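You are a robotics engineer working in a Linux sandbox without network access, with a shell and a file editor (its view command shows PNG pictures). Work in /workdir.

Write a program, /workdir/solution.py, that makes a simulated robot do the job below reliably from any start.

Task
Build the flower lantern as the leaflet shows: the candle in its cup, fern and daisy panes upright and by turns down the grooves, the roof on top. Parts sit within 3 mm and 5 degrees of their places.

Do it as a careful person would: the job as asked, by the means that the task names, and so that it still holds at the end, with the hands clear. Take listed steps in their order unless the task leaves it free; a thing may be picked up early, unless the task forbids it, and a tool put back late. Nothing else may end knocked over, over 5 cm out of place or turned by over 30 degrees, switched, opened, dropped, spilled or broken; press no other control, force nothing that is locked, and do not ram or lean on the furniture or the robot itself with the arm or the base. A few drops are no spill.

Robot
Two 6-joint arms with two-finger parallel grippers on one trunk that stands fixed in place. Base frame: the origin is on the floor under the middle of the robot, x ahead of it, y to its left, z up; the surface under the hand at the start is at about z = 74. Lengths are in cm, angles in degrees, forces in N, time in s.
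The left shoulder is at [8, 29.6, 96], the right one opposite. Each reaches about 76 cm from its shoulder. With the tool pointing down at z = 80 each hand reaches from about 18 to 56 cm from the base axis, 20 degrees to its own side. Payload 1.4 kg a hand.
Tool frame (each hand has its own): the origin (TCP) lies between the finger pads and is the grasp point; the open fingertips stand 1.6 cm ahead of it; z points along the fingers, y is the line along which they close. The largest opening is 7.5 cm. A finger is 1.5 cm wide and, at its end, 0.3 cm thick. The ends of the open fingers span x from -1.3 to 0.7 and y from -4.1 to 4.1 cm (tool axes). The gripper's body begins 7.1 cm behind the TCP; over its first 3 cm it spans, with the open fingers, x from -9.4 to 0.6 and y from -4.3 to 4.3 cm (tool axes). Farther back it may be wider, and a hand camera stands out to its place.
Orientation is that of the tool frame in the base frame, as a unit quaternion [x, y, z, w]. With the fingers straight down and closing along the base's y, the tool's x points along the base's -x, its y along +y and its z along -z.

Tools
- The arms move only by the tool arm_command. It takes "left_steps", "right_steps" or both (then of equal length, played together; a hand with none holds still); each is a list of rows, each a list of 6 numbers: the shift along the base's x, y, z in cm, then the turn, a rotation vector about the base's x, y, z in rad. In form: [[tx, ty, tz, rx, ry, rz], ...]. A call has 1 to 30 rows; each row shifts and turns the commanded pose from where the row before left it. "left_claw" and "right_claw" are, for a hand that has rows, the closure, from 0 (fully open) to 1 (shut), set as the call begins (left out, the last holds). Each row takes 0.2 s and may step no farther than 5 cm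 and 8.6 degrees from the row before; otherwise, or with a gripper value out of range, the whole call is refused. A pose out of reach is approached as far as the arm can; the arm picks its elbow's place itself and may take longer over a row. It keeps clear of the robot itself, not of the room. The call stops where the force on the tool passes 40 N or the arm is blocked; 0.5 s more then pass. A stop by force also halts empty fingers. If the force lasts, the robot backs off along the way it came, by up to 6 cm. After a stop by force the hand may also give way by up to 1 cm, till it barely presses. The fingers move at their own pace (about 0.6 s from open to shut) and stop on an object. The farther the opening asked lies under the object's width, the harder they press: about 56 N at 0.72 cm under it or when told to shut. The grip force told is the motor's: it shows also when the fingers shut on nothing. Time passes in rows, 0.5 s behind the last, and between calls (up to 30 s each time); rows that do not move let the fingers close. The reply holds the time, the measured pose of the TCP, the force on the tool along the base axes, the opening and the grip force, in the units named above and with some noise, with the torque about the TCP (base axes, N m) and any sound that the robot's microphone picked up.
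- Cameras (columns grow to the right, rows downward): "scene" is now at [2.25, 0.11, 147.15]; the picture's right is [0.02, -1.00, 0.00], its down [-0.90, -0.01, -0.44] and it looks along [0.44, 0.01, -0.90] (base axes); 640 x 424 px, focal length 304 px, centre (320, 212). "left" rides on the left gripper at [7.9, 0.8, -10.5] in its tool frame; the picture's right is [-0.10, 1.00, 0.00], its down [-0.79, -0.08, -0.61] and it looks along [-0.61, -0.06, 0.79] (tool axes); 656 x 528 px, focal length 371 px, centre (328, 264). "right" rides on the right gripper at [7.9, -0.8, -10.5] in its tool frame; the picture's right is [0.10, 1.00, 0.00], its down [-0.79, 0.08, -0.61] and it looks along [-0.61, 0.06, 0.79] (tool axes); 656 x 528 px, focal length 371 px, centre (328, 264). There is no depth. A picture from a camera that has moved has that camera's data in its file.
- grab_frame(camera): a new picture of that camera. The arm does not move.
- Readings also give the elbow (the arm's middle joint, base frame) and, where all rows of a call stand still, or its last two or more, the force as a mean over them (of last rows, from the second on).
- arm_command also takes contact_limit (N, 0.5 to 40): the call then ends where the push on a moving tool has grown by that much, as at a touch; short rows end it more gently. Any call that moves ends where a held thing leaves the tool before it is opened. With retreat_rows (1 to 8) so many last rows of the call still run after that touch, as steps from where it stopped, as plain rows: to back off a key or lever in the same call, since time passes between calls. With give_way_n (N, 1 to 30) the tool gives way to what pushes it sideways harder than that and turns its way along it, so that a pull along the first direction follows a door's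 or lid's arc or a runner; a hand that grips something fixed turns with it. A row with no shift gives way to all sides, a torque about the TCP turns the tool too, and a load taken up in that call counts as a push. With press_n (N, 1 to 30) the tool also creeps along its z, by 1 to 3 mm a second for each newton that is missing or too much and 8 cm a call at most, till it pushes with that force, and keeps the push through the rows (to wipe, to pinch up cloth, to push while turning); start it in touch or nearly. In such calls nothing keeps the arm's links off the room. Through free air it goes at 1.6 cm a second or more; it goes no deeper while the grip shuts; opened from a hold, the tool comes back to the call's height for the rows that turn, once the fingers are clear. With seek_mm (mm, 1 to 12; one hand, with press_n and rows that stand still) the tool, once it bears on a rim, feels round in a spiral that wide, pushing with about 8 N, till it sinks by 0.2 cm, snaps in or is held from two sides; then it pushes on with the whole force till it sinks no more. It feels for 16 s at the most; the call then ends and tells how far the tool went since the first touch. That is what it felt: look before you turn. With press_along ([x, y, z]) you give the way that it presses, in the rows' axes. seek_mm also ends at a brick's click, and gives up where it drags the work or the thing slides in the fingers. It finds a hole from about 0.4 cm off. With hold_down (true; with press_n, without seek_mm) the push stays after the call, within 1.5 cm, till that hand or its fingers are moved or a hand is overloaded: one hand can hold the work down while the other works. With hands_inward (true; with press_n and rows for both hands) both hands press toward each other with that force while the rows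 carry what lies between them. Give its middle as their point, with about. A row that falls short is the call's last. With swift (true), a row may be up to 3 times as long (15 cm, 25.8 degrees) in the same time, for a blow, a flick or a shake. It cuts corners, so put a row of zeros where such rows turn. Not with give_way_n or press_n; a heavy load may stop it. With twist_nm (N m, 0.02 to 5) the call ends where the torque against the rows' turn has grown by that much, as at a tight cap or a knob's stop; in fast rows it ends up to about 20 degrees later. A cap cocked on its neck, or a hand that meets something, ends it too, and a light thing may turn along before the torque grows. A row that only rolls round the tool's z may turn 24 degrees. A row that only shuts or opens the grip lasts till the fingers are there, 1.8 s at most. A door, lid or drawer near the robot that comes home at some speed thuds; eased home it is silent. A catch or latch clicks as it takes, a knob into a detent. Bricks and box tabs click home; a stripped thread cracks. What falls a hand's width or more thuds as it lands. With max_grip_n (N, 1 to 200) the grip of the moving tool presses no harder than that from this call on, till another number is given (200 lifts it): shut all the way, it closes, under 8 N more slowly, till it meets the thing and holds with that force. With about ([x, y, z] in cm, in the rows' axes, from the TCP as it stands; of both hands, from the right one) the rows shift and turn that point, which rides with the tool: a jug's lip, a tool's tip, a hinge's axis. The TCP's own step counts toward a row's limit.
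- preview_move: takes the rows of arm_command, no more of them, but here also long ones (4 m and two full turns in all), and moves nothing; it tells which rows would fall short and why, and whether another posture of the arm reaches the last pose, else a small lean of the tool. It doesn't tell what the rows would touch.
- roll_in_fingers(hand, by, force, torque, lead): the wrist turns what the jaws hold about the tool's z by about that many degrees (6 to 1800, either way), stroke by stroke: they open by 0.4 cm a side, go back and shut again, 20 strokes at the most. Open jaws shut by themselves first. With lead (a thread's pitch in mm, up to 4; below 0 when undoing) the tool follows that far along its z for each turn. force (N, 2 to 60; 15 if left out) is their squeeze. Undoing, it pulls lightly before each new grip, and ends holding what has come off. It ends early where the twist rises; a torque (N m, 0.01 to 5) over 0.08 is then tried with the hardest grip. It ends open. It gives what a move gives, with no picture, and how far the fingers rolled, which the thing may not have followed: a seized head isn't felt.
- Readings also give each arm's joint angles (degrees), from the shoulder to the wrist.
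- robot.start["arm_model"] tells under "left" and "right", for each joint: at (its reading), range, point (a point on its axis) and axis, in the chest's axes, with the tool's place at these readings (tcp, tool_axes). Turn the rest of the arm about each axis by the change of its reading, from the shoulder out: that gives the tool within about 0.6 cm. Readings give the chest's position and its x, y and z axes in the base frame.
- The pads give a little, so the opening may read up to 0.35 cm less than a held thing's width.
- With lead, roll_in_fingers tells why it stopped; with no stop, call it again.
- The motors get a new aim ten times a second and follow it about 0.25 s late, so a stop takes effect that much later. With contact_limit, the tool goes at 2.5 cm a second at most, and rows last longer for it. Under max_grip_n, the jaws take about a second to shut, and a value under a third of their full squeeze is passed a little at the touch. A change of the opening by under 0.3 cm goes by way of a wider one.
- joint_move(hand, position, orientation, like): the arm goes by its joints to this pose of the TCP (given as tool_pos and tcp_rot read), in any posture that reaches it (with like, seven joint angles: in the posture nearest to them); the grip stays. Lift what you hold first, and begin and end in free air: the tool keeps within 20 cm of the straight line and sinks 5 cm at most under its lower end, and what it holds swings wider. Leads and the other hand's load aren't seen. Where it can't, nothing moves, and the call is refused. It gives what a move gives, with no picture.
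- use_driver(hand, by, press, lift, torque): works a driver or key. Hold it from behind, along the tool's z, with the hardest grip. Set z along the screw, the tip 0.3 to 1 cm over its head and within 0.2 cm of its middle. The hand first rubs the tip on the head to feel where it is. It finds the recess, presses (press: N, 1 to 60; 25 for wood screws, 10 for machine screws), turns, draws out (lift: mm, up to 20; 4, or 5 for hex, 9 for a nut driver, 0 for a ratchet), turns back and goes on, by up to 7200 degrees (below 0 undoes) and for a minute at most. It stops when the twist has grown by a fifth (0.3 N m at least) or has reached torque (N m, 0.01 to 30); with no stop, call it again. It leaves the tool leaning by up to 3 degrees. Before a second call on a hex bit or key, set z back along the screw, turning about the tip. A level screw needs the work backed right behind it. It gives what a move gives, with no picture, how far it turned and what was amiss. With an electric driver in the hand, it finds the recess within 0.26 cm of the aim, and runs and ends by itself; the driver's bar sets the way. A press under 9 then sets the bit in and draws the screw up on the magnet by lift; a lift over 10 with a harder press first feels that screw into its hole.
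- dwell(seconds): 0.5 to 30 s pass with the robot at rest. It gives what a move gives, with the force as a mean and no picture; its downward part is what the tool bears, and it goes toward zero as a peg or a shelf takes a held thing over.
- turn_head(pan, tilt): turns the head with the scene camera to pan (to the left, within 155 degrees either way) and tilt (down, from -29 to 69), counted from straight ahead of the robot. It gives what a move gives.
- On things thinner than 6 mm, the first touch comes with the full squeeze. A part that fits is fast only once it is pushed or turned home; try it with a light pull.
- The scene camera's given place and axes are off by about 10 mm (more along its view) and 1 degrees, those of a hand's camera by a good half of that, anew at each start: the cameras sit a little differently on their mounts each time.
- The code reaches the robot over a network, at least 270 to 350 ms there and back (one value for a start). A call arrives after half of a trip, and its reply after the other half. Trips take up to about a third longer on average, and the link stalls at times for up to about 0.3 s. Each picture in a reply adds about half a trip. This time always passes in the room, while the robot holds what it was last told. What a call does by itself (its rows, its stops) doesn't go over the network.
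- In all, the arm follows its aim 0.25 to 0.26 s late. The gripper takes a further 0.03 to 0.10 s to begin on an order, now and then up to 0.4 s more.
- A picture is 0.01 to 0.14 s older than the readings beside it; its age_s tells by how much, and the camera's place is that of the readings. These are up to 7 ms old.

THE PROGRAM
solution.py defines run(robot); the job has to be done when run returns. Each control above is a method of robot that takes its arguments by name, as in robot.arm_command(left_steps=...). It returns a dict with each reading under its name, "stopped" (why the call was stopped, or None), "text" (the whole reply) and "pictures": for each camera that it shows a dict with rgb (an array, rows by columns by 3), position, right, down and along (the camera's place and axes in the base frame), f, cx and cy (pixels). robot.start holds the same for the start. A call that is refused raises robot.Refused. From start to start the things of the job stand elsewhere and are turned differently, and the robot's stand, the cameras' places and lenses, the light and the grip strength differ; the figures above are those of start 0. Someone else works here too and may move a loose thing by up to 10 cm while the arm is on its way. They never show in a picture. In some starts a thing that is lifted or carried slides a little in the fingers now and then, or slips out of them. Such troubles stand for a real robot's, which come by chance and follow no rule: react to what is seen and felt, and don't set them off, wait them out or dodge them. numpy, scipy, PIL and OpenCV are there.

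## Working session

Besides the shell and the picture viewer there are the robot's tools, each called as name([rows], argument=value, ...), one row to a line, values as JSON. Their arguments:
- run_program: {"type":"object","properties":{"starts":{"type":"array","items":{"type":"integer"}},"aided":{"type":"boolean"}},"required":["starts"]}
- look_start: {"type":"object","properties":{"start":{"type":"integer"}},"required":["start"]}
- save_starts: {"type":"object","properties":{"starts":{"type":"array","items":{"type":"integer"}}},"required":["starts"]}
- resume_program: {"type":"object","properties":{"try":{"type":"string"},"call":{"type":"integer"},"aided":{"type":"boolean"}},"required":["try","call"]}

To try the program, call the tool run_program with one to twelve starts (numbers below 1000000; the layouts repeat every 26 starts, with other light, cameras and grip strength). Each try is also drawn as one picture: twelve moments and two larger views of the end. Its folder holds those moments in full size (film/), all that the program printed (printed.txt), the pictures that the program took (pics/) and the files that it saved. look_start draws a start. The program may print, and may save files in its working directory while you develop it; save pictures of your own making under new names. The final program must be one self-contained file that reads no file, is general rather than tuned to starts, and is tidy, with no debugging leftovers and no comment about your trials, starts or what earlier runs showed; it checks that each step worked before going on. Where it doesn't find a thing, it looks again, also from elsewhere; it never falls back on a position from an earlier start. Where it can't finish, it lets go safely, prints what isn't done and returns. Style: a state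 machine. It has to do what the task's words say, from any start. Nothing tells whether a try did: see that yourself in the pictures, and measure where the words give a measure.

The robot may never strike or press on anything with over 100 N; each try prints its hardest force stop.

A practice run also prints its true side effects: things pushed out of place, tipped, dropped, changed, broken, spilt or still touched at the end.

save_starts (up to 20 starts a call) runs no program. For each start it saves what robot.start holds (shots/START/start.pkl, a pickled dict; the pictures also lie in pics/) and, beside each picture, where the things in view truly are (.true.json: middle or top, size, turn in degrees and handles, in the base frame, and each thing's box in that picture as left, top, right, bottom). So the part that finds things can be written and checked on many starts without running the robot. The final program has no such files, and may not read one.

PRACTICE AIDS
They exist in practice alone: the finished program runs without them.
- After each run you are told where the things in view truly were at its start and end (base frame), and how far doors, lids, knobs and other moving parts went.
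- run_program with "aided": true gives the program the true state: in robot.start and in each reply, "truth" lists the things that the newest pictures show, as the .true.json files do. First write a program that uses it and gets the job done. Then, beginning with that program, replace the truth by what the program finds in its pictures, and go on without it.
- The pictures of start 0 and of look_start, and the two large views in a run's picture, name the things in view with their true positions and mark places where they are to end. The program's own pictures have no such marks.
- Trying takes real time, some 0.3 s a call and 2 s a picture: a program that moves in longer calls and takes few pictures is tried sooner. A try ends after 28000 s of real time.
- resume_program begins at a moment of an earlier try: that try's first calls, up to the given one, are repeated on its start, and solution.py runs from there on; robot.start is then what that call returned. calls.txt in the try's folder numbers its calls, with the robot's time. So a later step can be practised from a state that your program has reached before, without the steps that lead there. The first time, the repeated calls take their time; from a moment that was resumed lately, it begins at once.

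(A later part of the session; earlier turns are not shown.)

```bash
cd /workdir; cat src/p4_arm.py src/p6_plan.py
```

```text
# ------------------------------------------------------------ what is known of the scene

class Belief:
    """A Kalman filter over each arm's six joint offsets and its shift, and the things' x, y and yaw."""

    PARTS = {"left": range(0, 9), "right": range(9, 18),
             "base": range(18, 21), "rack": range(21, 24), "candle": range(24, 27), "roof": range(27, 30)}
    ARM_SPREAD = np.array([1.0, 1.0, 1.0, 3, 3, 4, 0.7, 0.5, 0.6] * 2)

    def __init__(self):
        self.mean = np.zeros(30)
        self.covariance = np.diag(np.r_[self.ARM_SPREAD, [1.0] * 12] ** 2)
        self.known = set()
        self.backdrop = backdrop(90, 0)

    def tool(self, hand, joints):
        errors = self.mean[self.PARTS[hand]]
        return shift(*errors[6:]) @ forward(hand, joints + errors[:6])

    def joints(self, hand, tool):
        errors = self.mean[self.PARTS[hand]]
        return joints_for(hand, shift(*-errors[6:]) @ tool) - errors[:6]

    def camera(self, view):
        return self.tool(view.hand, view.joints) @ view.mount

    def place(self, name):
        x, y, yaw = self.mean[self.PARTS[name]]
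        return shift(x, y, TABLE_HEIGHT) @ turn("z", yaw)

    def put(self, name, pose, within=5.0, degrees=20.0):
        part = self.PARTS[name]
        self.mean[part] = *pose[:2, 3], heading_of(pose[:3, 0])
        self.covariance[part, :] = self.covariance[:, part] = 0
        self.loosen(name, within, degrees)
        self.known.add(name)

    def loosen(self, name, within, degrees):
        part = self.PARTS[name]
        self.covariance[part, part] += np.array([within, within, degrees * (name != "candle")]) ** 2

    def expect(self, view, name):
        """A thing's pose in the camera frame, its slopes over the state, and its covariance."""
        pose = inverse(self.camera(view)) @ self.place(name)
        slopes = np.zeros((6, len(self.mean)))
        for i in (*self.PARTS[view.hand], *self.PARTS[name]):
            self.mean[i] += 1e-3
            slopes[:, i] = to_twist(inverse(pose) @ inverse(self.camera(view)) @ self.place(name)) / 1e-3
            self.mean[i] -= 1e-3
        play = seen_from(inverse(view.mount @ pose), spread(0.12, 0.3))
        return pose, slopes, slopes @ self.covariance @ slopes.T + play

    def learn(self, view, name, fit):
        """Takes in a fit, unless it calls for offsets that no arm has."""
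        before = self.mean.copy()
        for _ in range(3):
            pose, slopes, covariance = self.expect(view, name)
            gain = self.covariance @ slopes.T @ np.linalg.inv(covariance)
            self.mean = before + gain @ (to_twist(inverse(pose) @ fit.pose) + slopes @ (self.mean - before))
        if np.linalg.norm(self.mean[:18] / self.ARM_SPREAD) > 6.5:
            self.mean = before
            return False
        left_over = np.linalg.inv(np.linalg.inv(covariance) + fit.information)
        self.covariance -= gain @ (covariance - left_over) @ gain.T
        part = self.PARTS[view.hand][:6]
        self.covariance[part, part] += 0.05 ** 2
        return True


# -------------------------------------------------------------------------------- arms

class Arm:
    """One arm, moved by true tool poses: it allows for joint offsets, sag and friction."""

    FRICTION = np.array([0.28, 0.75, 0.5, 0.38, 0.4, 0.31])     # degrees that a moving joint trails by
    QUIVER = FRICTION * [1, 1, -1, 1, 1, 1]                     # frees the joints, but hardly moves the tool
    FADING = np.array([2.4, -2.1, 1.8, -1.5, 1.2, -0.9, 0])

    def __init__(self, robot, hand, belief):
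        self.robot, self.hand, self.belief = robot, hand, belief
        self.read(robot.start)
        self.aim = self.reading             # the pose last commanded
        self.sag = np.zeros(6)              # the row from where the tool rests to its aim, friction apart
        self.drag = np.zeros(6)             # -1 to 1: the way each joint last moved
        self.stated_mount = inverse(self.reading) @ self.stated_pose(robot.start["pictures"][hand])
        self.mount = self.stated_mount
        self.load = None                    # what it holds: a shape and its pose in the tool frame
        self.gripped = None                 # that pose as the fingers shut

    @staticmethod
    def stated_pose(picture):
        axes = np.array([picture["right"], picture["down"], picture["along"]], float).T
        return frame(Rotation.from_matrix(axes).as_matrix(), picture["position"])

    def read(self, reply):
        hand = self.hand
        self.reading = frame(Rotation.from_quat(reply[f"{hand}_tcp_rot"]).as_matrix(), reply[f"{hand}_tool_pos"])
        self.joints = joints_for(hand, self.reading)
        self.opening = reply[f"{hand}_grip_width"]
        self.force = np.array(reply[f"{hand}_contact_force"])

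    @property
    def tool(self):
        return self.belief.tool(self.hand, self.joints)

    def joints_at(self, tool):
        return self.belief.joints(self.hand, tool)

    def margin(self, tool):
        """How many degrees the nearest joint limit is away at this pose; a stretched elbow's count less."""
        joints = self.joints_at(tool)
        return min(((joints - LOWEST) * [1, 1, 0.6, 1, 1, 1]).min(), (HIGHEST - joints).min())

    def room(self, tool, opening):
        """How far the hand stays off the robot's body as the robot itself reckons, without the joint offsets."""
        if tool[0, 3] > 36:
            return math.inf
        return clearance(carry(forward(self.hand, self.joints_at(tool)), hand_points(opening)), body_shape().solids)

    def eased(self, tool):
        """The pose, leant outward as far as the wrist's limit calls for."""
        for _ in range(6):
            joints = self.joints_at(tool)
            excess = joints[3] - (HIGHEST[3] - 1.5)
            if excess < 0.05:
                break
            outward = turn("z", -SIDE[self.hand] * joints[0])
            lean = outward @ turn("y", -0.7 * excess) @ inverse(outward)
            tool = frame(lean[:3, :3] @ tool[:3, :3], tool[:3, 3])
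        return tool

    def command(self, rows, **options):
        """Tells whether the rows ran without a stop and without falling short."""
        reply = self.robot.arm_command(**{f"{self.hand}_steps": rows}, **options)
        self.read(reply)
        self.aim = reduce(after_row, np.array(rows), self.aim)
        if not reply["stopped"] and near(self.aim, self.reading, 3, 7):
            return True
        self.aim, self.drag = self.reading, np.zeros(6)
        if not reply["stopped"] or np.linalg.norm(self.sag[:3]) > 1.5:
            self.sag = np.zeros(6)
        return False

    def steer(self, aims, **options):
        """Takes the aim through these joint angles."""
        rows, last = [], self.aim
        for joints in aims:
            pose = after_row(forward(self.hand, joints), self.sag)
            row, last = row_between(last, pose), pose
            parts = max(1, math.ceil(np.linalg.norm(row[:3]) / 4.8), math.ceil(np.linalg.norm(row[3:]) / 0.145))
            rows += [(row / parts).tolist()] * parts
        return all(self.command(rows[first:first + 30], **options) for first in range(0, len(rows), 30))

    def joints_along(self, path):
        return np.clip([self.joints_at(tool) for tool in path], LOWEST + 0.5, HIGHEST - 0.5)

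    def follow(self, path, settle=False, **options):
        """Takes a row for each pose. To settle, in free air, the joints quiver to rest at the last."""
        goals, aims = self.joints_along(path), []
        for last, joints in zip([self.joints, *goals], goals):
            way = np.sign(joints - last)
            self.drag = way + (self.drag - way) * np.exp(-abs(joints - last) / 0.17)
            aims.append(joints + self.FRICTION * self.drag)
        if not settle:
            return self.steer(aims, **options) and near(self.tool, path[-1], 2.5, 6)
        self.drag, rest = np.zeros(6), forward(self.hand, goals[-1])
        if not self.steer([*aims, *goals[-1] + np.outer(self.FADING, self.QUIVER)]):
            return False
        trust = 0.4 if near(self.reading, rest, 0.15, 0.4) else 0.85
        self.sag = self.sag + trust * row_between(self.reading, rest)
        return True

    def way_to(self, start, goal, step, rows=1):
        """Poses on the direct way round the shoulder, turning the way that the wrist allows."""
        change = self.joints_at(goal) - self.joints_at(start)
        swing = SIDE[self.hand] * (change[5] - change[0])
        swing += wrap(heading_of(goal[:3, 1]) - heading_of(start[:3, 1]) - swing)
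        rest = to_twist(inverse(start) @ turn("z", -swing) @ goal)[3:]
        first, last = (pose[:3, 3] - SHOULDER[self.hand] for pose in (start, goal))
        sweep = wrap(heading_of(last) - heading_of(first))
        run = carry(turn("z", -sweep), last) - first
        angle = abs(swing) + math.degrees(np.linalg.norm(rest))
        count = max(rows, math.ceil(np.linalg.norm(last - first) / step), math.ceil(angle / (2.5 * step)))
        return [self.eased(frame((turn("z", s * swing) @ start @ from_twist(np.r_[0, 0, 0, s * rest]))[:3, :3],
                                 SHOULDER[self.hand] + carry(turn("z", s * sweep), first + s * run)))
                for s in np.arange(1, count + 1) / count]

    def move(self, goal, step=1.5, **options):
        return self.follow(self.way_to(self.tool, goal, step, 2), **options)

    def drawn_back(self, tool):
        """The pose, shifted so far that neither the hand nor its load reaches the leaflets."""
        points, (normal, offset) = hand_points(7.5), np.split(self.belief.backdrop[0], [3])
        if self.load:
            points = np.vstack([points, carry(self.load[1], self.load[0].edges[:, 0])])
        depth = max(0.0, -(carry(tool, points) @ normal + offset).min())
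        return self.eased(shift(*depth * normal[:2] / (normal[:2] @ normal[:2])) @ tool)

    def travel(self, goal, height, step=2.6, **options):
        """Goes up to the height, across, and down to the goal."""
        raised = [shift(z=height - pose[2, 3]) @ pose for pose in (self.tool, goal) if pose[2, 3] < height - 0.3]
        stops = [self.tool, *raised, goal]
        return self.follow([self.drawn_back(pose) for a, b in zip(stops, stops[1:]) for pose in self.way_to(a, b, step)],
                           **options)

    def dipped(self, tool, depth):
        """The pose after the shoulder alone has lowered the tool by this much."""
        joints = self.joints_at(tool)
        joints[1] += math.degrees(depth / (math.dist(tool[:2, 3], SHOULDER[self.hand][:2]) - 2))
        return self.belief.tool(self.hand, joints)

    def dip(self, depth):
        """Lowers the tool by the shoulder alone, so that friction cannot lead it off its arc."""
        start = joints_for(self.hand, after_row(self.aim, -self.sag))
        change = self.joints_at(self.dipped(self.tool, depth))[1] - self.joints[1] + math.copysign(self.FRICTION[1], depth)
        return self.steer([start + [0, share * change, 0, 0, 0, 0] for share in np.linspace(0, 1, 7)[1:]])

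    def wiggle_to(self, goal):
        """Goes slowly with the joints quivering, so that a part feels its way past a rim."""
        goals = self.joints_along(self.way_to(self.tool, goal, 0.15, 6))
        goals = np.vstack([goals, [goals[-1]] * len(self.FADING)])
        sizes = np.r_[self.FADING[0] * (-1.0) ** np.arange(len(goals) - len(self.FADING), 0, -1), self.FADING]
        self.drag = np.zeros(6)
        return self.steer(goals + 0.8 * np.outer(sizes, self.QUIVER))

    def open_to(self, width):
        self.command([[0.0] * 6] * 3, **{f"{self.hand}_claw": float(np.clip(1 - width / 7.5, 0, 1))})

    def look(self, picture=None):
        picture = picture or self.robot.grab_frame(camera=self.hand)["pictures"][self.hand]
        view = View(picture, self.mount)
        view.hand, view.load = self.hand, self.load
        view.joints = joints_for(self.hand, self.stated_pose(picture) @ inverse(self.stated_mount))
        view.cover(finger_pieces(self.opening))
        return view

    def take(self, shape, held):
        """Measures where the fingers have shut on a part that still stands as it stood."""
        covariance = seen_from(shift(*inverse(held)[:3, 3]), spread([0.15, 0.06, 0.05], [0.6, 0.4, 0.5]))
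        fit = self.look().refine(shape, inverse(self.mount) @ held, covariance)
        self.gripped = self.mount @ fit.pose if fit.support > 0.55 else held
        self.load = shape, self.gripped

    def check_load(self, view, others):
        """Measures how the load sits now: it may have slid down and swung about the pads."""
        shape, held = self.load
        seen = Shape().add(shape).hide_behind(others, inverse(self.tool @ held))
        prior, pads = inverse(self.mount) @ self.gripped, shift(*inverse(self.gripped)[:3, 3])
        covariance = seen_from(pads, spread([0.05, 0.06, 0.4], [0.6, 2.5, 0.5]))

        def fit_from(drop, swing, width=1.0):
            start = inverse(self.mount) @ held @ pads @ shift(z=-drop) @ turn("y", swing) @ inverse(pads)
            return view.refine(seen, prior, width ** 2 * covariance, start)

        def score(fit):
            slide = to_twist(inverse(held @ pads) @ self.mount @ fit.pose @ pads)
            risen = (inverse(self.gripped) @ self.mount @ fit.pose @ pads)[2, 3] > pads[2, 3] + 0.25
            return fit.support - 0.015 * min(5.0, np.linalg.norm(slide / [0.15, 0.1, 0.4, 0.02, 0.03, 0.02])) - 0.15 * risen

        fits = [fit_from(drop, swing) for drop in (0, 0.3, 0.6, 0.9, 1.2) for swing in (0, -2.5, 2.5, -5, 5)]
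        if max(fit.support for fit in fits) < 0.68:
            fits += [fit_from(drop, swing, 3) for drop in np.arange(0, 2.8, 0.3) for swing in range(-12, 13, 4)]
        fit = max(fits, key=score)
        if fit.support > 0.48:
            self.load = view.load = shape, self.mount @ fit.pose
        return fit.support > 0.48

    def calibrate(self, picture=None):
        """Finds where the camera really sits on the hand, from the outlines of the fingers."""
        view = View(picture or self.robot.grab_frame(camera=self.hand)["pictures"][self.hand], self.mount)
        fingers, prior = finger_shape(self.hand, round(self.opening, 2)), inverse(self.stated_mount)
        covariance = seen_from(self.stated_mount, spread([0.4, 0.4, 0.9], 0.4))
        fit = max((view.refine(fingers, prior, covariance, view.align(fingers, prior, covariance))
                   for _ in range(4)), key=lambda fit: fit.support)
        if fit.support > 0.65:
            self.mount = inverse(fit.pose)
        return fit.support > 0.65


# ---------------------------------------------------------------------------- planning

@dataclass(eq=False)
class Part:
    """How one sort of part is gripped and set in."""

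    shape: Shape
    turns: list         # that leave it as it is
    grips: list         # tool poses in the part's frame, the best first
    width: float        # between the pads
    opening: float      # of the fingers as they come down over it
    above: float        # this far over the grip the fingertips clear the part
    mouth: float        # how far over its seat the part enters what guides it
    play: tuple         # how far off it may be there, along its x and y


def grips_at(point, tilts, headings=(0,)):
    return [tool_at(point, heading, tilt) for tilt in tilts for heading in headings]


CANDLE = Part(candle_shape(), [turn("z", 15 * k) for k in range(24)], grips_at((0, 0, 4.1), (23, 26, 20, 29)),
              width=2 * CANDLE_RADIUS, opening=5.4, above=4.6, mouth=0.8, play=(0.09, 0.09))
PANE = Part(held_pane_shape(), HALF_TURNS, grips_at((-0.9, 0, 9.0), (5, 10, 0, 15, -5, 20, 25)),
            width=PANE_THICKNESS, opening=3.0, above=3.4, mouth=POST_TOP - PLATE, play=(0.09, 0.055))
ROOF = Part(roof_shape(), SIXTH_TURNS, grips_at((0, 0, 4.8), (10, 15, 5, 20, 25, 30, 35), (0, 20, 40)),
            width=2 * KNOB_RADIUS, opening=5.5, above=3.0, mouth=POST_TOP - ROOF_SEAT, play=(0.09, 0.09))
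BASE = Part(base_shape(), SIXTH_TURNS, grips_at((POST_CIRCLE, 0, POST_TOP - 0.9), (15, 20, 10, 25, 5, 30, 0), (90, -90)),
            width=2 * POST_RADIUS, opening=4.0, above=3.4, mouth=0, play=(1, 1))
PARTS = {"candle": CANDLE, **dict.fromkeys(range(6), PANE), "roof": ROOF, "base": BASE}

USABLE, SAFE, EASY = 1.0, 3.0, 6.0      # margins to the joint limits, in degrees


@dataclass(eq=False)
class Transfer:
    """One part's way, by one arm, from where it rests to a seat."""

    key: object                 # the part's name, or a pane's number
    arm: Arm
    grip: np.ndarray
    source: str                 # the thing that it is taken from, which may be the part itself
    pickup: np.ndarray          # the part's pose on that thing
    margin: float               # to the joint limits; below 0 where the hand has no room
    merit: float
    target: str = "base"        # the thing that it goes onto, or the table
    seat: np.ndarray = None     # the part's pose on that
    groove: int = None

    @property
    def part(self):
        return PARTS[self.key]


def worth(transfers):
    return min((min(plan.margin, SAFE) for plan in transfers), default=SAFE), sum(plan.merit for plan in transfers)


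def best_of(transfers):
    return max(transfers, key=lambda plan: worth([plan]))


class Planner:
    """Chooses arms, grips and places that are within reach and clear of the other things."""

    def __init__(self, scene, arms):
        self.scene, self.arms = scene, arms
        self.failed = []        # arms and tool poses at which a grip did not work out
        self.blocked = []       # places on the table at which a thing could not be set down

    @staticmethod
    def rate(arm, tool, rise, opening, solids):
        """The margin and the merit of a tool pose that is come to from this far above."""
        margin, room = min(EASY, arm.margin(tool), arm.margin(shift(z=rise) @ tool)), 0.7
        if solids and margin > USABLE:
            room = min(room, clearance(carry(tool, hand_points(opening)), solids), arm.room(tool, opening))
        if room < 0.15:
            return -10.0, -20.0
        return margin, margin + 5 * room - abs(arm.joints_at(tool)[5]) / 100

    def pickups(self, key, grips=None):
        """For each arm and grip, the best way round to take a part."""
        part, (source, rest) = PARTS[key], self.scene.rests[key]
        grips = grips or part.grips
        thing, solids = self.scene.belief.place(source), self.scene.obstacles().solids

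        def option(arm, rank, pose):
            tool = thing @ pose @ grips[rank]
            margin, merit = self.rate(arm, tool, part.above + 3, part.opening, solids)
            failures = sum(arm is other and near(tool, tried, 2, 20) for other, tried in self.failed)
            return Transfer(key, arm, grips[rank], source, pose, margin, merit - 2 * rank / len(grips) - 3 * failures)

        plans = [best_of(option(arm, rank, rest @ turned) for turned in part.turns)
                 for arm in self.arms.values() for rank in range(len(grips))]
        return [plan for plan in plans if plan.margin > USABLE] or [best_of(plans)]

    def all_pickups(self):
        return {key: self.pickups(key) for key in self.scene.rests if key not in self.scene.seated}

    def best_seat(self, plan, thing, seats, solids):
        """The margin, the merit and the pose of the best of these seats on a thing."""
        rise = POST_TOP + 1.0 - seats[0][2, 3]
        return max(((*self.rate(plan.arm, shift(z=0.2) @ thing @ seat @ plan.grip, rise, plan.part.width + 1.0, solids),
                     seat) for seat in seats), key=lambda option: option[1])

    @staticmethod
    def seats_on_base(part, groove):
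        if part is PANE:
            return [GROOVES[groove] @ half for half in HALF_TURNS]
        seat = turn("z", 30) @ shift(z=PLATE) if part is CANDLE else shift(z=ROOF_SEAT)
        return [sixth @ seat for sixth in SIXTH_TURNS]

    def schedule(self, base, pickups, thorough=True):
        """The best transfers for all that is left, in the leaflet's order, with the base at this pose."""
        scene, seats = self.scene, {}
        solids = thorough and scene.obstacles("base").hide_behind(scene.shape("base"), base).solids

        def seated(plan, groove):
            index = plan.arm, id(plan.grip), groove
            if index not in seats:
                seats[index] = self.best_seat(plan, base, self.seats_on_base(plan.part, groove), solids)
            margin, merit, seat = seats[index]
            return replace(plan, margin=min(margin, plan.margin), merit=merit + plan.merit, seat=seat, groove=groove)

        @cache
        def best(key, groove=None):
            return best_of(seated(plan, groove) for plan in pickups[key])

        def panes_for(pattern):
            plans = []
            for kind in (FERN, DAISY):
                panes = [k for k in range(6) if k in pickups and scene.kinds[k] == kind]
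                plans += max(([best(*pair) for pair in zip(panes, order)]
                              for order in itertools.permutations(scene.free_grooves(pattern, kind))), key=worth)
            return plans

        candle, roof = ([best(key)] if key in pickups else [] for key in ("candle", "roof"))
        return candle + max(map(panes_for, scene.patterns()), key=worth) + roof

    def held_to(self, plan, target, seats, groove=None):
        """A transfer of the part in the hand to the best of these seats."""
        plan = replace(plan, grip=inverse(plan.arm.load[1]), target=target, groove=groove)
        thing = shift(z=TABLE_HEIGHT) if target == "table" else self.scene.belief.place(target)
        plan.margin, plan.merit, plan.seat = self.best_seat(plan, thing, seats, self.scene.obstacles().solids)
        return plan

    def reseat(self, plan):
        """The best seat on the base for the part in the hand."""
        scene = self.scene
        grooves = [None] if plan.part is not PANE else [
            k for pattern in scene.patterns() for k in scene.free_grooves(pattern, scene.kinds[plan.key])]
        return best_of(self.held_to(plan, "base", self.seats_on_base(plan.part, k), k) for k in grooves)

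    def is_free(self, spot):
        return all(math.dist(spot[:2, 3], place[:2, 3]) > 4 for place in self.blocked)

    def put_back(self, plan):
        """A place where the part in the hand is safe: an empty pocket, or bare table near where it stood."""
        scene = self.scene
        if plan.part is BASE:
            return replace(plan, seat=shift(z=-TABLE_HEIGHT) @ scene.belief.place("base") @ plan.pickup)
        if plan.part is PANE and "rack" in scene.belief.known:
            taken = [pose for thing, pose in scene.rests.values() if thing == "rack"]
            plan = self.held_to(plan, "rack", [pocket @ half for pocket in POCKETS for half in HALF_TURNS
                                               if not any(near(pocket, pose, 2, 360) for pose in taken)])
            if plan.margin > 0:
                return plan
        outline, solids = ring(12, 9.0 if plan.part is ROOF else 4.0, 0), scene.obstacles().solids
        x, y = scene.belief.place(plan.source)[:2, 3]
        spots = [shift(a, b) for a in np.arange(26, 46, 2.0) for b in np.arange(-36, 37, 2.0)]
        for spot in sorted(spots, key=lambda spot: math.hypot(spot[0, 3] - x, spot[1, 3] - y)):
            foot = carry(shift(z=TABLE_HEIGHT) @ spot, np.vstack([outline, outline / 2]))
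            if self.is_free(spot) and clearance(foot + UP, solids) > 1 and scene.bare_table(foot):
                plan = self.held_to(plan, "table", [spot @ turned for turned in plan.part.turns])
                if plan.margin > SAFE:
                    return plan
        return self.held_to(plan, "table", [shift(x, y) @ sixth for sixth in SIXTH_TURNS])

    def candle_move(self):
        """How to fetch a candle that stands too near the robot for the grip that sets it in."""
        return replace(best_of(self.pickups("candle", grips_at((0, 0, 3.6), (10, 0, -5, -10, -15)))), target="table")

    def base_move(self, pickups):
        """The shortest move of the base that brings all that is to come within easy reach."""
        base, others = self.scene.belief.place("base"), self.scene.obstacles("base").solids
        foot = np.vstack([ring(6, 8.3, 0), ring(6, 7.2, 0) @ turn("z", 30)[:3, :3]])
        outline = np.vstack([foot + UP, ring(6, 7.6, 10)])
        gap = min(1.0, clearance(carry(base, outline), others))
        moves = [(max(0, math.hypot(x, y) - 4.6) + math.hypot(x, y) / 2 + abs(yaw) / 12, shift(x, y) @ base @ turn("z", yaw))
                 for x in np.arange(-15, 4, 1.5) for y in np.arange(-15, 16, 1.5) for yaw in range(-24, 25, 12)]
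        options = []
        for cost, goal in sorted(moves, key=lambda move: move[0]):
            if options and cost > options[0][0] + 2:
                break
            way = (blend(base, goal, share) for share in (1, 0.7, 0.4))
            if not self.is_free(goal) or any(clearance(carry(pose, outline), others) < gap for pose in way):
                continue
            for thorough in (False, True):
                margin = min(plan.margin for plan in self.schedule(goal, pickups, thorough))
                if margin < SAFE + 0.8:
                    break
            else:
                plan = self.scene.bare_table(carry(goal, 1.1 * foot)) and self.base_grip(goal)
                if plan:
                    options.append((cost, margin, plan))
                    if margin >= EASY:
                        break
        return max(options, key=lambda option: option[1] - option[0])[2] if options else None

    def base_grip(self, goal):
        """How to take the base by a post and set it down at the goal."""
        base, own = self.scene.belief.place("base"), self.scene.shape("base").solids
        others, plans = self.scene.obstacles("base").solids, []
        for arm, sixth, (rank, grip) in itertools.product(self.arms.values(), SIXTH_TURNS, enumerate(BASE.grips)):
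            if clearance(carry(sixth @ grip, hand_points(BASE.opening)), own) > 0.15:
                margin, merit = min(self.rate(arm, pose @ sixth @ grip, BASE.above + 3, BASE.opening, others)
                                    for pose in (base, goal))
                merit -= 0.15 * rank + 3 * sum(near(base @ sixth @ grip, tried, 2, 20) for _, tried in self.failed)
                plans.append(Transfer("base", arm, grip, "base", sixth, margin, merit,
                                      "table", shift(z=-TABLE_HEIGHT) @ goal @ sixth))
        return max((plan for plan in plans if plan.margin > USABLE), key=lambda plan: plan.merit, default=None)

    @staticmethod
    def viewpoint(arm, point, distance, lowest, swing=0.0, tilt=15.0):
        """A tool pose from which the camera has the point above the fingertips."""
        options = []
        sight = arm.mount[:3, 3] + distance * np.array([-0.34, 0, 0.94])
        straight = heading_of(point - SHOULDER[arm.hand])
        for aside, lean in itertools.product(range(-45, 46, 15), range(-10, 56, 5)):
            tool = tool_at(point, straight + swing + aside, lean) @ shift(*-sight)
            tool[2, 3] = max(tool[2, 3], lowest)
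            merit = min(arm.margin(tool), 4) + min(arm.room(tool, 7.5), 3) - abs(aside) / 30 - abs(lean - tilt) / 15
            options.append((merit, tool))
        return arm.eased(max(options, key=lambda option: option[0])[1])
```

```bash
cd /workdir; cat src/p1_geometry.py src/p2_shapes.py
```

```text
"""Builds the flower lantern: the candle, three fern panes, three daisy panes, the roof.

The hand cameras find the parts by fitting their shapes to the edges in a picture. Every
fit also refines the joint offsets of the arm that carries the camera. Lengths are in cm,
angles in degrees; a pose is a 4 x 4 matrix and a twist is [shift, rotation vector in rad].
"""
import itertools
import math
from dataclasses import dataclass, replace
from functools import cache, cached_property, reduce

import cv2
import numpy as np
from scipy.spatial.transform import Rotation

cv2.setNumThreads(1)


# ------------------------------------------------------------------------------- poses

def frame(rotation, place):
    pose = np.eye(4)
    pose[:3, :3], pose[:3, 3] = rotation, place
    return pose


def shift(x=0.0, y=0.0, z=0.0):
    pose = np.eye(4)
    pose[:3, 3] = x, y, z
    return pose


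def turn(axis, degrees):
    i, j = {"x": (1, 2), "y": (2, 0), "z": (0, 1)}[axis]
    c, s = math.cos(math.radians(degrees)), math.sin(math.radians(degrees))
    pose = np.eye(4)
    pose[i, i], pose[i, j], pose[j, i], pose[j, j] = c, -s, s, c
    return pose


def inverse(pose):
    return frame(pose[:3, :3].T, -pose[:3, :3].T @ pose[:3, 3])


def carry(pose, points):
    return np.asarray(points, float) @ pose[:3, :3].T + pose[:3, 3]


def from_twist(twist):
    return frame(cv2.Rodrigues(np.array(twist[3:], float))[0], twist[:3])


def to_twist(pose):
    return np.r_[pose[:3, 3], Rotation.from_matrix(pose[:3, :3]).as_rotvec()]


def row_between(start, goal):
    """The shift, and the turn about the base's axes, that lead from one pose to another."""
    return np.r_[goal[:3, 3] - start[:3, 3], to_twist(goal @ inverse(start))[3:]]


def after_row(pose, row):
    return frame(from_twist(row)[:3, :3] @ pose[:3, :3], pose[:3, 3] + row[:3])


def near(pose, other, within, degrees):
    row = row_between(pose, other)
    return np.linalg.norm(row[:3]) < within and np.linalg.norm(row[3:]) < math.radians(degrees)


def blend(start, goal, share):
    return start @ from_twist(share * to_twist(inverse(start) @ goal))


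def spread(shifts, angles):
    """Covariance of a twist with these standard deviations, in cm and degrees."""
    return np.diag(np.r_[np.ones(3) * shifts, np.radians(np.ones(3) * angles)] ** 2 + 1e-10)


def seen_from(pose, covariance):
    """The covariance of a twist about the frame at this pose, in the frame around it."""
    rotation = pose[:3, :3]
    lever = np.cross(pose[:3, 3], rotation.T).T
    adjoint = np.block([[rotation, lever], [np.zeros((3, 3)), rotation]])
    return adjoint @ covariance @ adjoint.T


def heading_of(vector):
    return math.degrees(math.atan2(vector[1], vector[0]))


def lean_of(pose):
    return math.degrees(math.acos(np.clip(pose[2, 2], -1, 1)))


def wrap(degrees, period=360.0):
    return (degrees + period / 2) % period - period / 2


def tool_at(place, heading, tilt):
    """A tool whose fingers lean by tilt toward the heading, with its camera behind them."""
    return shift(*place) @ turn("z", heading) @ turn("y", 180 - tilt)


# -------------------------------------------------------------------------- kinematics

SIDE = {"left": 1.0, "right": -1.0}
SHOULDER = {hand: np.array([6, 30 * side, 96]) for hand, side in SIDE.items()}
LOWEST = np.array([-148.0, -88, 29, -88, 2, -118])
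HIGHEST = np.array([173.0, 118, 175, 88, 178, 118])
UPPER_ARM, FOREARM = 26.4, math.hypot(24.5, 6.0)
FOREARM_KINK = math.degrees(math.atan2(6.0, 24.5))


def forward(hand, q):
    side = SIDE[hand]
    return (shift(*SHOULDER[hand]) @ turn("z", -side * q[0]) @ shift(x=2) @ turn("y", q[1])
            @ shift(z=UPPER_ARM) @ turn("y", q[2] - 90) @ shift(24.5, 0, 6) @ turn("y", q[3] - 90)
            @ shift(z=-7.4) @ turn("x", side * (q[4] - 90)) @ turn("z", side * q[5])
            @ shift(-4.4, 0, -16.62) @ turn("y", 180))


def joints_for(hand, tool):
    """The joint angles for a tool pose; beyond the arm's length the elbow comes out straight."""
    side = SIDE[hand]
    wrist = carry(tool, [-4.4, 0, -16.62]) - SHOULDER[hand]
    azimuth = heading_of(wrist)
    x, _, z = (turn("z", -azimuth) @ tool)[:3, :3].T
    pitch, sideways = math.atan2(-z[0], -z[2]), math.asin(np.clip(z[1], -1, 1))
    out = math.hypot(wrist[0], wrist[1]) + 7.4 * math.sin(pitch) - 2
    up = wrist[2] + 7.4 * math.cos(pitch)
    span = math.hypot(out, up)

    def corner(a, b, opposite):
        return math.degrees(math.acos(max(-1, min(1, (a * a + b * b - opposite ** 2) / (2 * a * b)))))

    shoulder = math.degrees(math.atan2(out, up)) - corner(UPPER_ARM, span, FOREARM)
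    elbow = 180 - corner(UPPER_ARM, FOREARM, span) + FOREARM_KINK
    unrolled = np.array([-math.cos(pitch), 0, math.sin(pitch)])
    roll = math.degrees(math.atan2(x @ np.cross(z, unrolled), x @ unrolled))
    return np.array([-side * azimuth, shoulder, elbow, 180 + math.degrees(pitch) - shoulder - elbow,
                     90 + side * math.degrees(sideways), -side * roll])


# ------------------------------------------------------------------------------ shapes

TABLE_HEIGHT = 74.0
PLATE, POST_TOP, POST_CIRCLE, POST_RADIUS = 1.4, 11.3, 6.625, 0.936
PANE_WIDTH, PANE_THICKNESS, PANE_HEIGHT = 5.6, 0.4, 10.0
CANDLE_RADIUS, CANDLE_HEIGHT = 1.9, 4.5
KNOB_RADIUS, ROOF_SEAT = 1.25, 10.6
POCKET_DEPTH = 1.8
TABLE, DARK, BROWN, GOLD, PINE, FERN, DAISY, COPPER, WAX, EITHER_PANE = range(10)
UP = np.array([0, 0, 1.0])

# A pane's frame has its origin in the middle of its foot, x along its width and z up.
GROOVES = [turn("z", 60 * k - 60) @ shift(0, POST_CIRCLE * math.sqrt(0.75), PLATE) for k in range(6)]
POCKETS = [shift(x, y, 0.6) for y in (-6.2, 0, 6.2) for x in (-4, 4)]
HALF_TURNS = [turn("z", 0), turn("z", 180)]
SIXTH_TURNS = [turn("z", 60 * k) for k in range(6)]


def ring(corners, radius, z):
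    angles = 2 * np.pi * np.arange(corners) / corners
    return np.c_[radius * np.cos(angles), radius * np.sin(angles), np.full(corners, z)]


def rectangle(low, high, z):
    return np.array([[low[0], low[1], z], [high[0], low[1], z], [high[0], high[1], z], [low[0], high[1], z]])


class Shape:
    """Points on a thing's edges, coloured points on its faces, and the solids that hide them."""

    def __init__(self):
        self.edges = np.zeros((0, 4, 3))      # point, step to the next, the two faces' normals
        self.sharp = np.zeros(0, bool)        # shows also where it is not an outline
        self.patches = np.zeros((0, 2, 3))    # point, normal
        self.colours = np.zeros(0, int)
        self.solids = []                      # convex bodies as planes [normal, -offset]

    def edge(self, a, b, first, second, spacing=0.7, sharp=True):
        a, b = np.array(a, float), np.array(b, float)
        count = max(1, round(np.linalg.norm(b - a) / spacing))
        step = (b - a) / count
        rows = [[a + (k + 0.5) * step, step, first, second] for k in range(count)]
        self.edges = np.concatenate([self.edges, rows])
        self.sharp = np.r_[self.sharp, [sharp] * count]

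    def paint(self, points, normal, colour):
        self.patches = np.concatenate([self.patches, [[point, normal] for point in points]])
        self.colours = np.r_[self.colours, [colour] * len(points)]

    def block(self, low, high, colour=None, spacing=0.7, smooth=False, rims="low high"):
        """A convex body between two level polygons."""
        after = np.roll(low, -1, 0)
        normals = np.cross(after - low, high - low)
        normals /= np.linalg.norm(normals, axis=1)[:, None]
        for i, normal in enumerate(normals):
            j = (i + 1) % len(low)
            self.edge(low[i], high[i], normal, normals[i - 1], spacing, not smooth)
            if "low" in rims:
                self.edge(low[i], low[j], normal, -UP, spacing)
            if "high" in rims:
                self.edge(high[i], high[j], normal, UP, spacing)
            if colour is not None:
                self.paint(self.grid(low[i], low[j], high[i], high[j]), normal, colour)
        walls = np.c_[normals, -(normals * low).sum(1)]
        self.solids.append(np.vstack([walls, [0, 0, 1, -high[0, 2]], [0, 0, -1, low[0, 2]]]))

    @staticmethod
    def grid(a, b, c, d, spacing=2.0):
        across, along = (max(1, round(np.linalg.norm(side) / spacing)) for side in (b - a, c - a))
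        return [(a + (b - a) * u) * (1 - v) + (c + (d - c) * u) * v
                for u in (np.arange(across) + 0.5) / across for v in (np.arange(along) + 0.5) / along]

    def surround(self, radius):
        """Adds the bare table around a thing that stands on it."""
        self.paint(ring(18, radius, 0), UP, TABLE)
        return self

    def add(self, other, pose=np.eye(4), edges=True):
        def placed(rows):
            rows = rows @ pose[:3, :3].T
            rows[:, 0] += pose[:3, 3]
            return rows

        if edges:
            self.edges, self.sharp = np.concatenate([self.edges, placed(other.edges)]), np.r_[self.sharp, other.sharp]
        self.patches = np.concatenate([self.patches, placed(other.patches)])
        self.colours = np.r_[self.colours, other.colours]
        return self.hide_behind(other, pose)

    def hide_behind(self, other, pose):
        back = inverse(pose)
        self.solids += [planes @ back for planes in other.solids]
        return self


@cache
def post_shape():
    post, top = Shape(), ring(12, POST_RADIUS, POST_TOP)
    post.block(ring(12, POST_RADIUS, PLATE), top, BROWN, smooth=True, rims="")
    post.paint([[0.2, 0, POST_TOP]], UP, BROWN)
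    for i in (0, 1, 2, 5, 6, 9, 10, 11):
        post.edge(top[i], top[(i + 1) % 12], UP, turn("z", 30 * i + 15)[:3, 0], 0.25)
    for angle in (120, 240):
        groove = turn("z", angle)
        corners = carry(groove, rectangle([0.398, -0.267], [0.864, 0.267], POST_TOP))
        for i in (0, 2, 3):
            post.edge(corners[i], corners[(i + 1) % 4], UP, UP, 0.25)
        for lip in corners[1:3]:
            post.edge(lip, [*lip[:2], PLATE], groove[:3, 0], groove[:3, 0], 1.0)
    return post


@cache
def base_shape():
    base = Shape()
    base.block(ring(6, 8.3, 0), ring(6, 8.3, PLATE), spacing=0.5)
    base.paint([*ring(6, 1.0, PLATE), *ring(12, 3.6, PLATE), *ring(18, 5.2, PLATE)], UP, DARK)
    base.paint(ring(24, 2.21, 2.2), UP, GOLD)
    for radius in (2.03, 2.39):
        rim = ring(24, radius, 2.2)
        for a, b in zip(rim, np.roll(rim, -1, 0)):
            base.edge(a, b, UP, UP)
    for k in range(6):
        base.add(post_shape(), turn("z", 60 * k) @ shift(x=POST_CIRCLE))
    return base


@cache
def pane_shape(kind=None, slack=0.0):
    """A pane; with slack, the room that it may take up as it leans in its pocket."""
    pane, half = Shape(), np.array([PANE_WIDTH, PANE_THICKNESS]) / 2
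    wide = half + [0, slack]
    pane.block(rectangle(-half, half, 0), rectangle(-wide, wide, PANE_HEIGHT), spacing=0.35)
    if kind is not None:
        for side in (-1, 1):
            y = side * wide[1]
            pane.paint([[x, y, z] for x in (-1.8, 0, 1.8) for z in (2.5, 4.5, 6.5, 8.5)], [0, side, 0], kind)
    return pane


@cache
def held_pane_shape():
    """A pane as its own hand's camera sees it, edge on. The lines across it tell if it has slid."""
    pane, x, y = Shape().add(pane_shape()), PANE_WIDTH / 2, PANE_THICKNESS / 4
    lines = [(-x, 0, [-1, 0, 0]), *((along, PANE_HEIGHT, UP) for along in (-x, 0.44 - x, x - 0.44, x))]
    for along, z, normal in 4 * lines:
        pane.edge([along, -y, z], [along, y, z], normal, normal, y)
    return pane


@cache
def rack_shape():
    rack = Shape()

    def box(low, high, bottom, top):
        rack.block(rectangle(low, high, bottom), rectangle(low, high, top), spacing=0.9, smooth=True)

    box([-7.6, -7.4], [7.6, 7.4], 0, 0.55)
    for row in (-6.2, 0, 6.2):
        for near in (row - 1.08, row + 0.3):
            box([-7.6, near], [7.6, near + 0.78], 0.55, 2.38)
            rack.paint([[x, near + 0.4, 2.38] for x in range(-6, 7, 2)], UP, PINE)
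        for start, end in ((-7.6, -6.96), (-1.05, 1.05), (6.96, 7.6)):
            box([start, row - 0.3], [end, row + 0.3], 0.55, 2.38)
    rack.paint([[x, y, 0.55] for x in range(-6, 7, 2) for y in (-4, -2.2, 2.2, 4)], UP, PINE)
    return rack


@cache
def candle_shape():
    candle = Shape()
    candle.block(ring(24, CANDLE_RADIUS, 0.1), ring(24, CANDLE_RADIUS, CANDLE_HEIGHT), WAX, 0.4, smooth=True)
    candle.paint(ring(12, 1.3, CANDLE_HEIGHT), UP, WAX)
    return candle


@cache
def roof_shape():
    roof, eaves = Shape(), ring(6, 8.33, 1.3)
    roof.block(ring(6, 8.33, 0), eaves, spacing=0.5, rims="low")
    roof.block(eaves, ring(6, 2.31, 2.8), COPPER, smooth=True, rims="")
    for k in range(6):
        outward = turn("z", 60 * k + 30)[:3, 0]
        roof.edge(eaves[k], eaves[(k + 1) % 6], outward, 0.28 * outward + 0.96 * UP, 0.5)
    roof.block(ring(24, KNOB_RADIUS, 3.83), ring(24, KNOB_RADIUS, 5.3), GOLD, 0.4, smooth=True)
    roof.paint(ring(8, 0.6, 5.3), UP, GOLD)
    return roof


@cache
def body_shape():
    """The robot's own platform, its mast and its shoulders."""
    body = Shape()
    body.block(rectangle([-30, -45], [16.5, 45], 81), rectangle([-30, -45], [16.5, 45], 87.3), spacing=99)
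    for x, y, radius, top in ((0, 0, 9, 150), (7, 30, 5.5, 101), (7, -30, 5.5, 101)):
        body.block(ring(8, radius, 87) + [x, y, 0], ring(8, radius, top) + [x, y, 0], spacing=99)
    return body


def backdrop(distance, heading):
    """The room behind the face of the leaflets, whose foot is this far off; with 1 cm to spare."""
    face = turn("z", heading) @ shift(distance - 1, 0, TABLE_HEIGHT) @ turn("y", 25)
    return -inverse(face)[:1]


@cache
def finger_shape(hand, opening):
    """The outlines of both fingers as the hand's camera sees them, in the tool frame."""
    fingers, facing = Shape(), [1, 0, -1]
    for side in (-1, 1):
        root = 2.39 if side == SIDE[hand] else 2.55
        lines = [[(0.6, 0.32, 1.3), (0.587, 0.708, -0.8), 0.2],
                 [(0.582, 0.94, -1.5), (0.561, 2.185, -4.4), 0.2],
                 [(0.557, root, -5.1), (0.55, root + 0.01, -5.9), 0.12],
                 [(0.603, 0.04, 1.567), (0.603, 0.2, 1.567), 0.05],
                 [(-1.415, -0.015, 0.6), (-4.5, 0.19, -2.8), 0.25]]
        if side != SIDE[hand]:
            lines.append([(0.55, 0.3, -6.046), (0.55, 2.2, -6.046), 0.2])
        for a, b, spacing in lines:
            a, b = ([x, side * (opening / 2 + y), z] for x, y, z in (a, b))
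            fingers.edge(a, b, facing, facing, spacing)
    return fingers


def finger_pieces(opening):
    """Corners of convex pieces that together cover the fingers and their rail."""
    sections = [(1.6, -0.8, 0.33), (0.6, -1.45, 0.46), (-1.0, -2.9, 0.76), (-4.8, -6.4, 2.45), (-6.2, -9.4, 2.6)]
    pieces = [[[x, side * (opening / 2 + y), z] for z, back, thick in pair for x in (back, 0.62) for y in (0, thick)]
              for side in (-1, 1) for pair in zip(sections, sections[1:])]
    return pieces + [[[x, y, z] for x in (-4.5, 0.62) for y in (-6.4, 6.4) for z in (-6.0, -10.0)]]


@cache
def hand_points(opening):
    """Points on the outside of the fingers, the gripper's body and the camera."""
    boxes = [((-9.4, 0.6), (-5.0, 5.0), (-12.0, -6.0)), ((6.0, 11.0), (-3.0, 3.0), (-14.0, -9.0))]
    pieces = finger_pieces(opening)[:-1] + [[[x, y, z] for x in a for y in b for z in c] for a, b, c in boxes]
    points = [[x + y / 8, y, -6.0] for x in np.arange(-8.8, 0.1, 1.1) for y in np.arange(-4.4, 4.5, 1.1)]
    for corners in np.array(pieces):
        for i, j in ((i, i | bit) for i in range(8) for bit in (1, 2, 4) if not i & bit):
            points += list(np.linspace(corners[i], corners[j], 2 + int(np.linalg.norm(corners[i] - corners[j]) / 0.8)))
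    return np.unique(np.round(points, 2), axis=0)


def clearance(points, solids):
    """About how far the points stay off the solids."""
    planes = np.vstack(solids)
    starts = np.cumsum([0] + [len(solid) for solid in solids[:-1]])
    return np.maximum.reduceat(points @ planes[:, :3].T + planes[:, 3], starts, axis=1).min()
```

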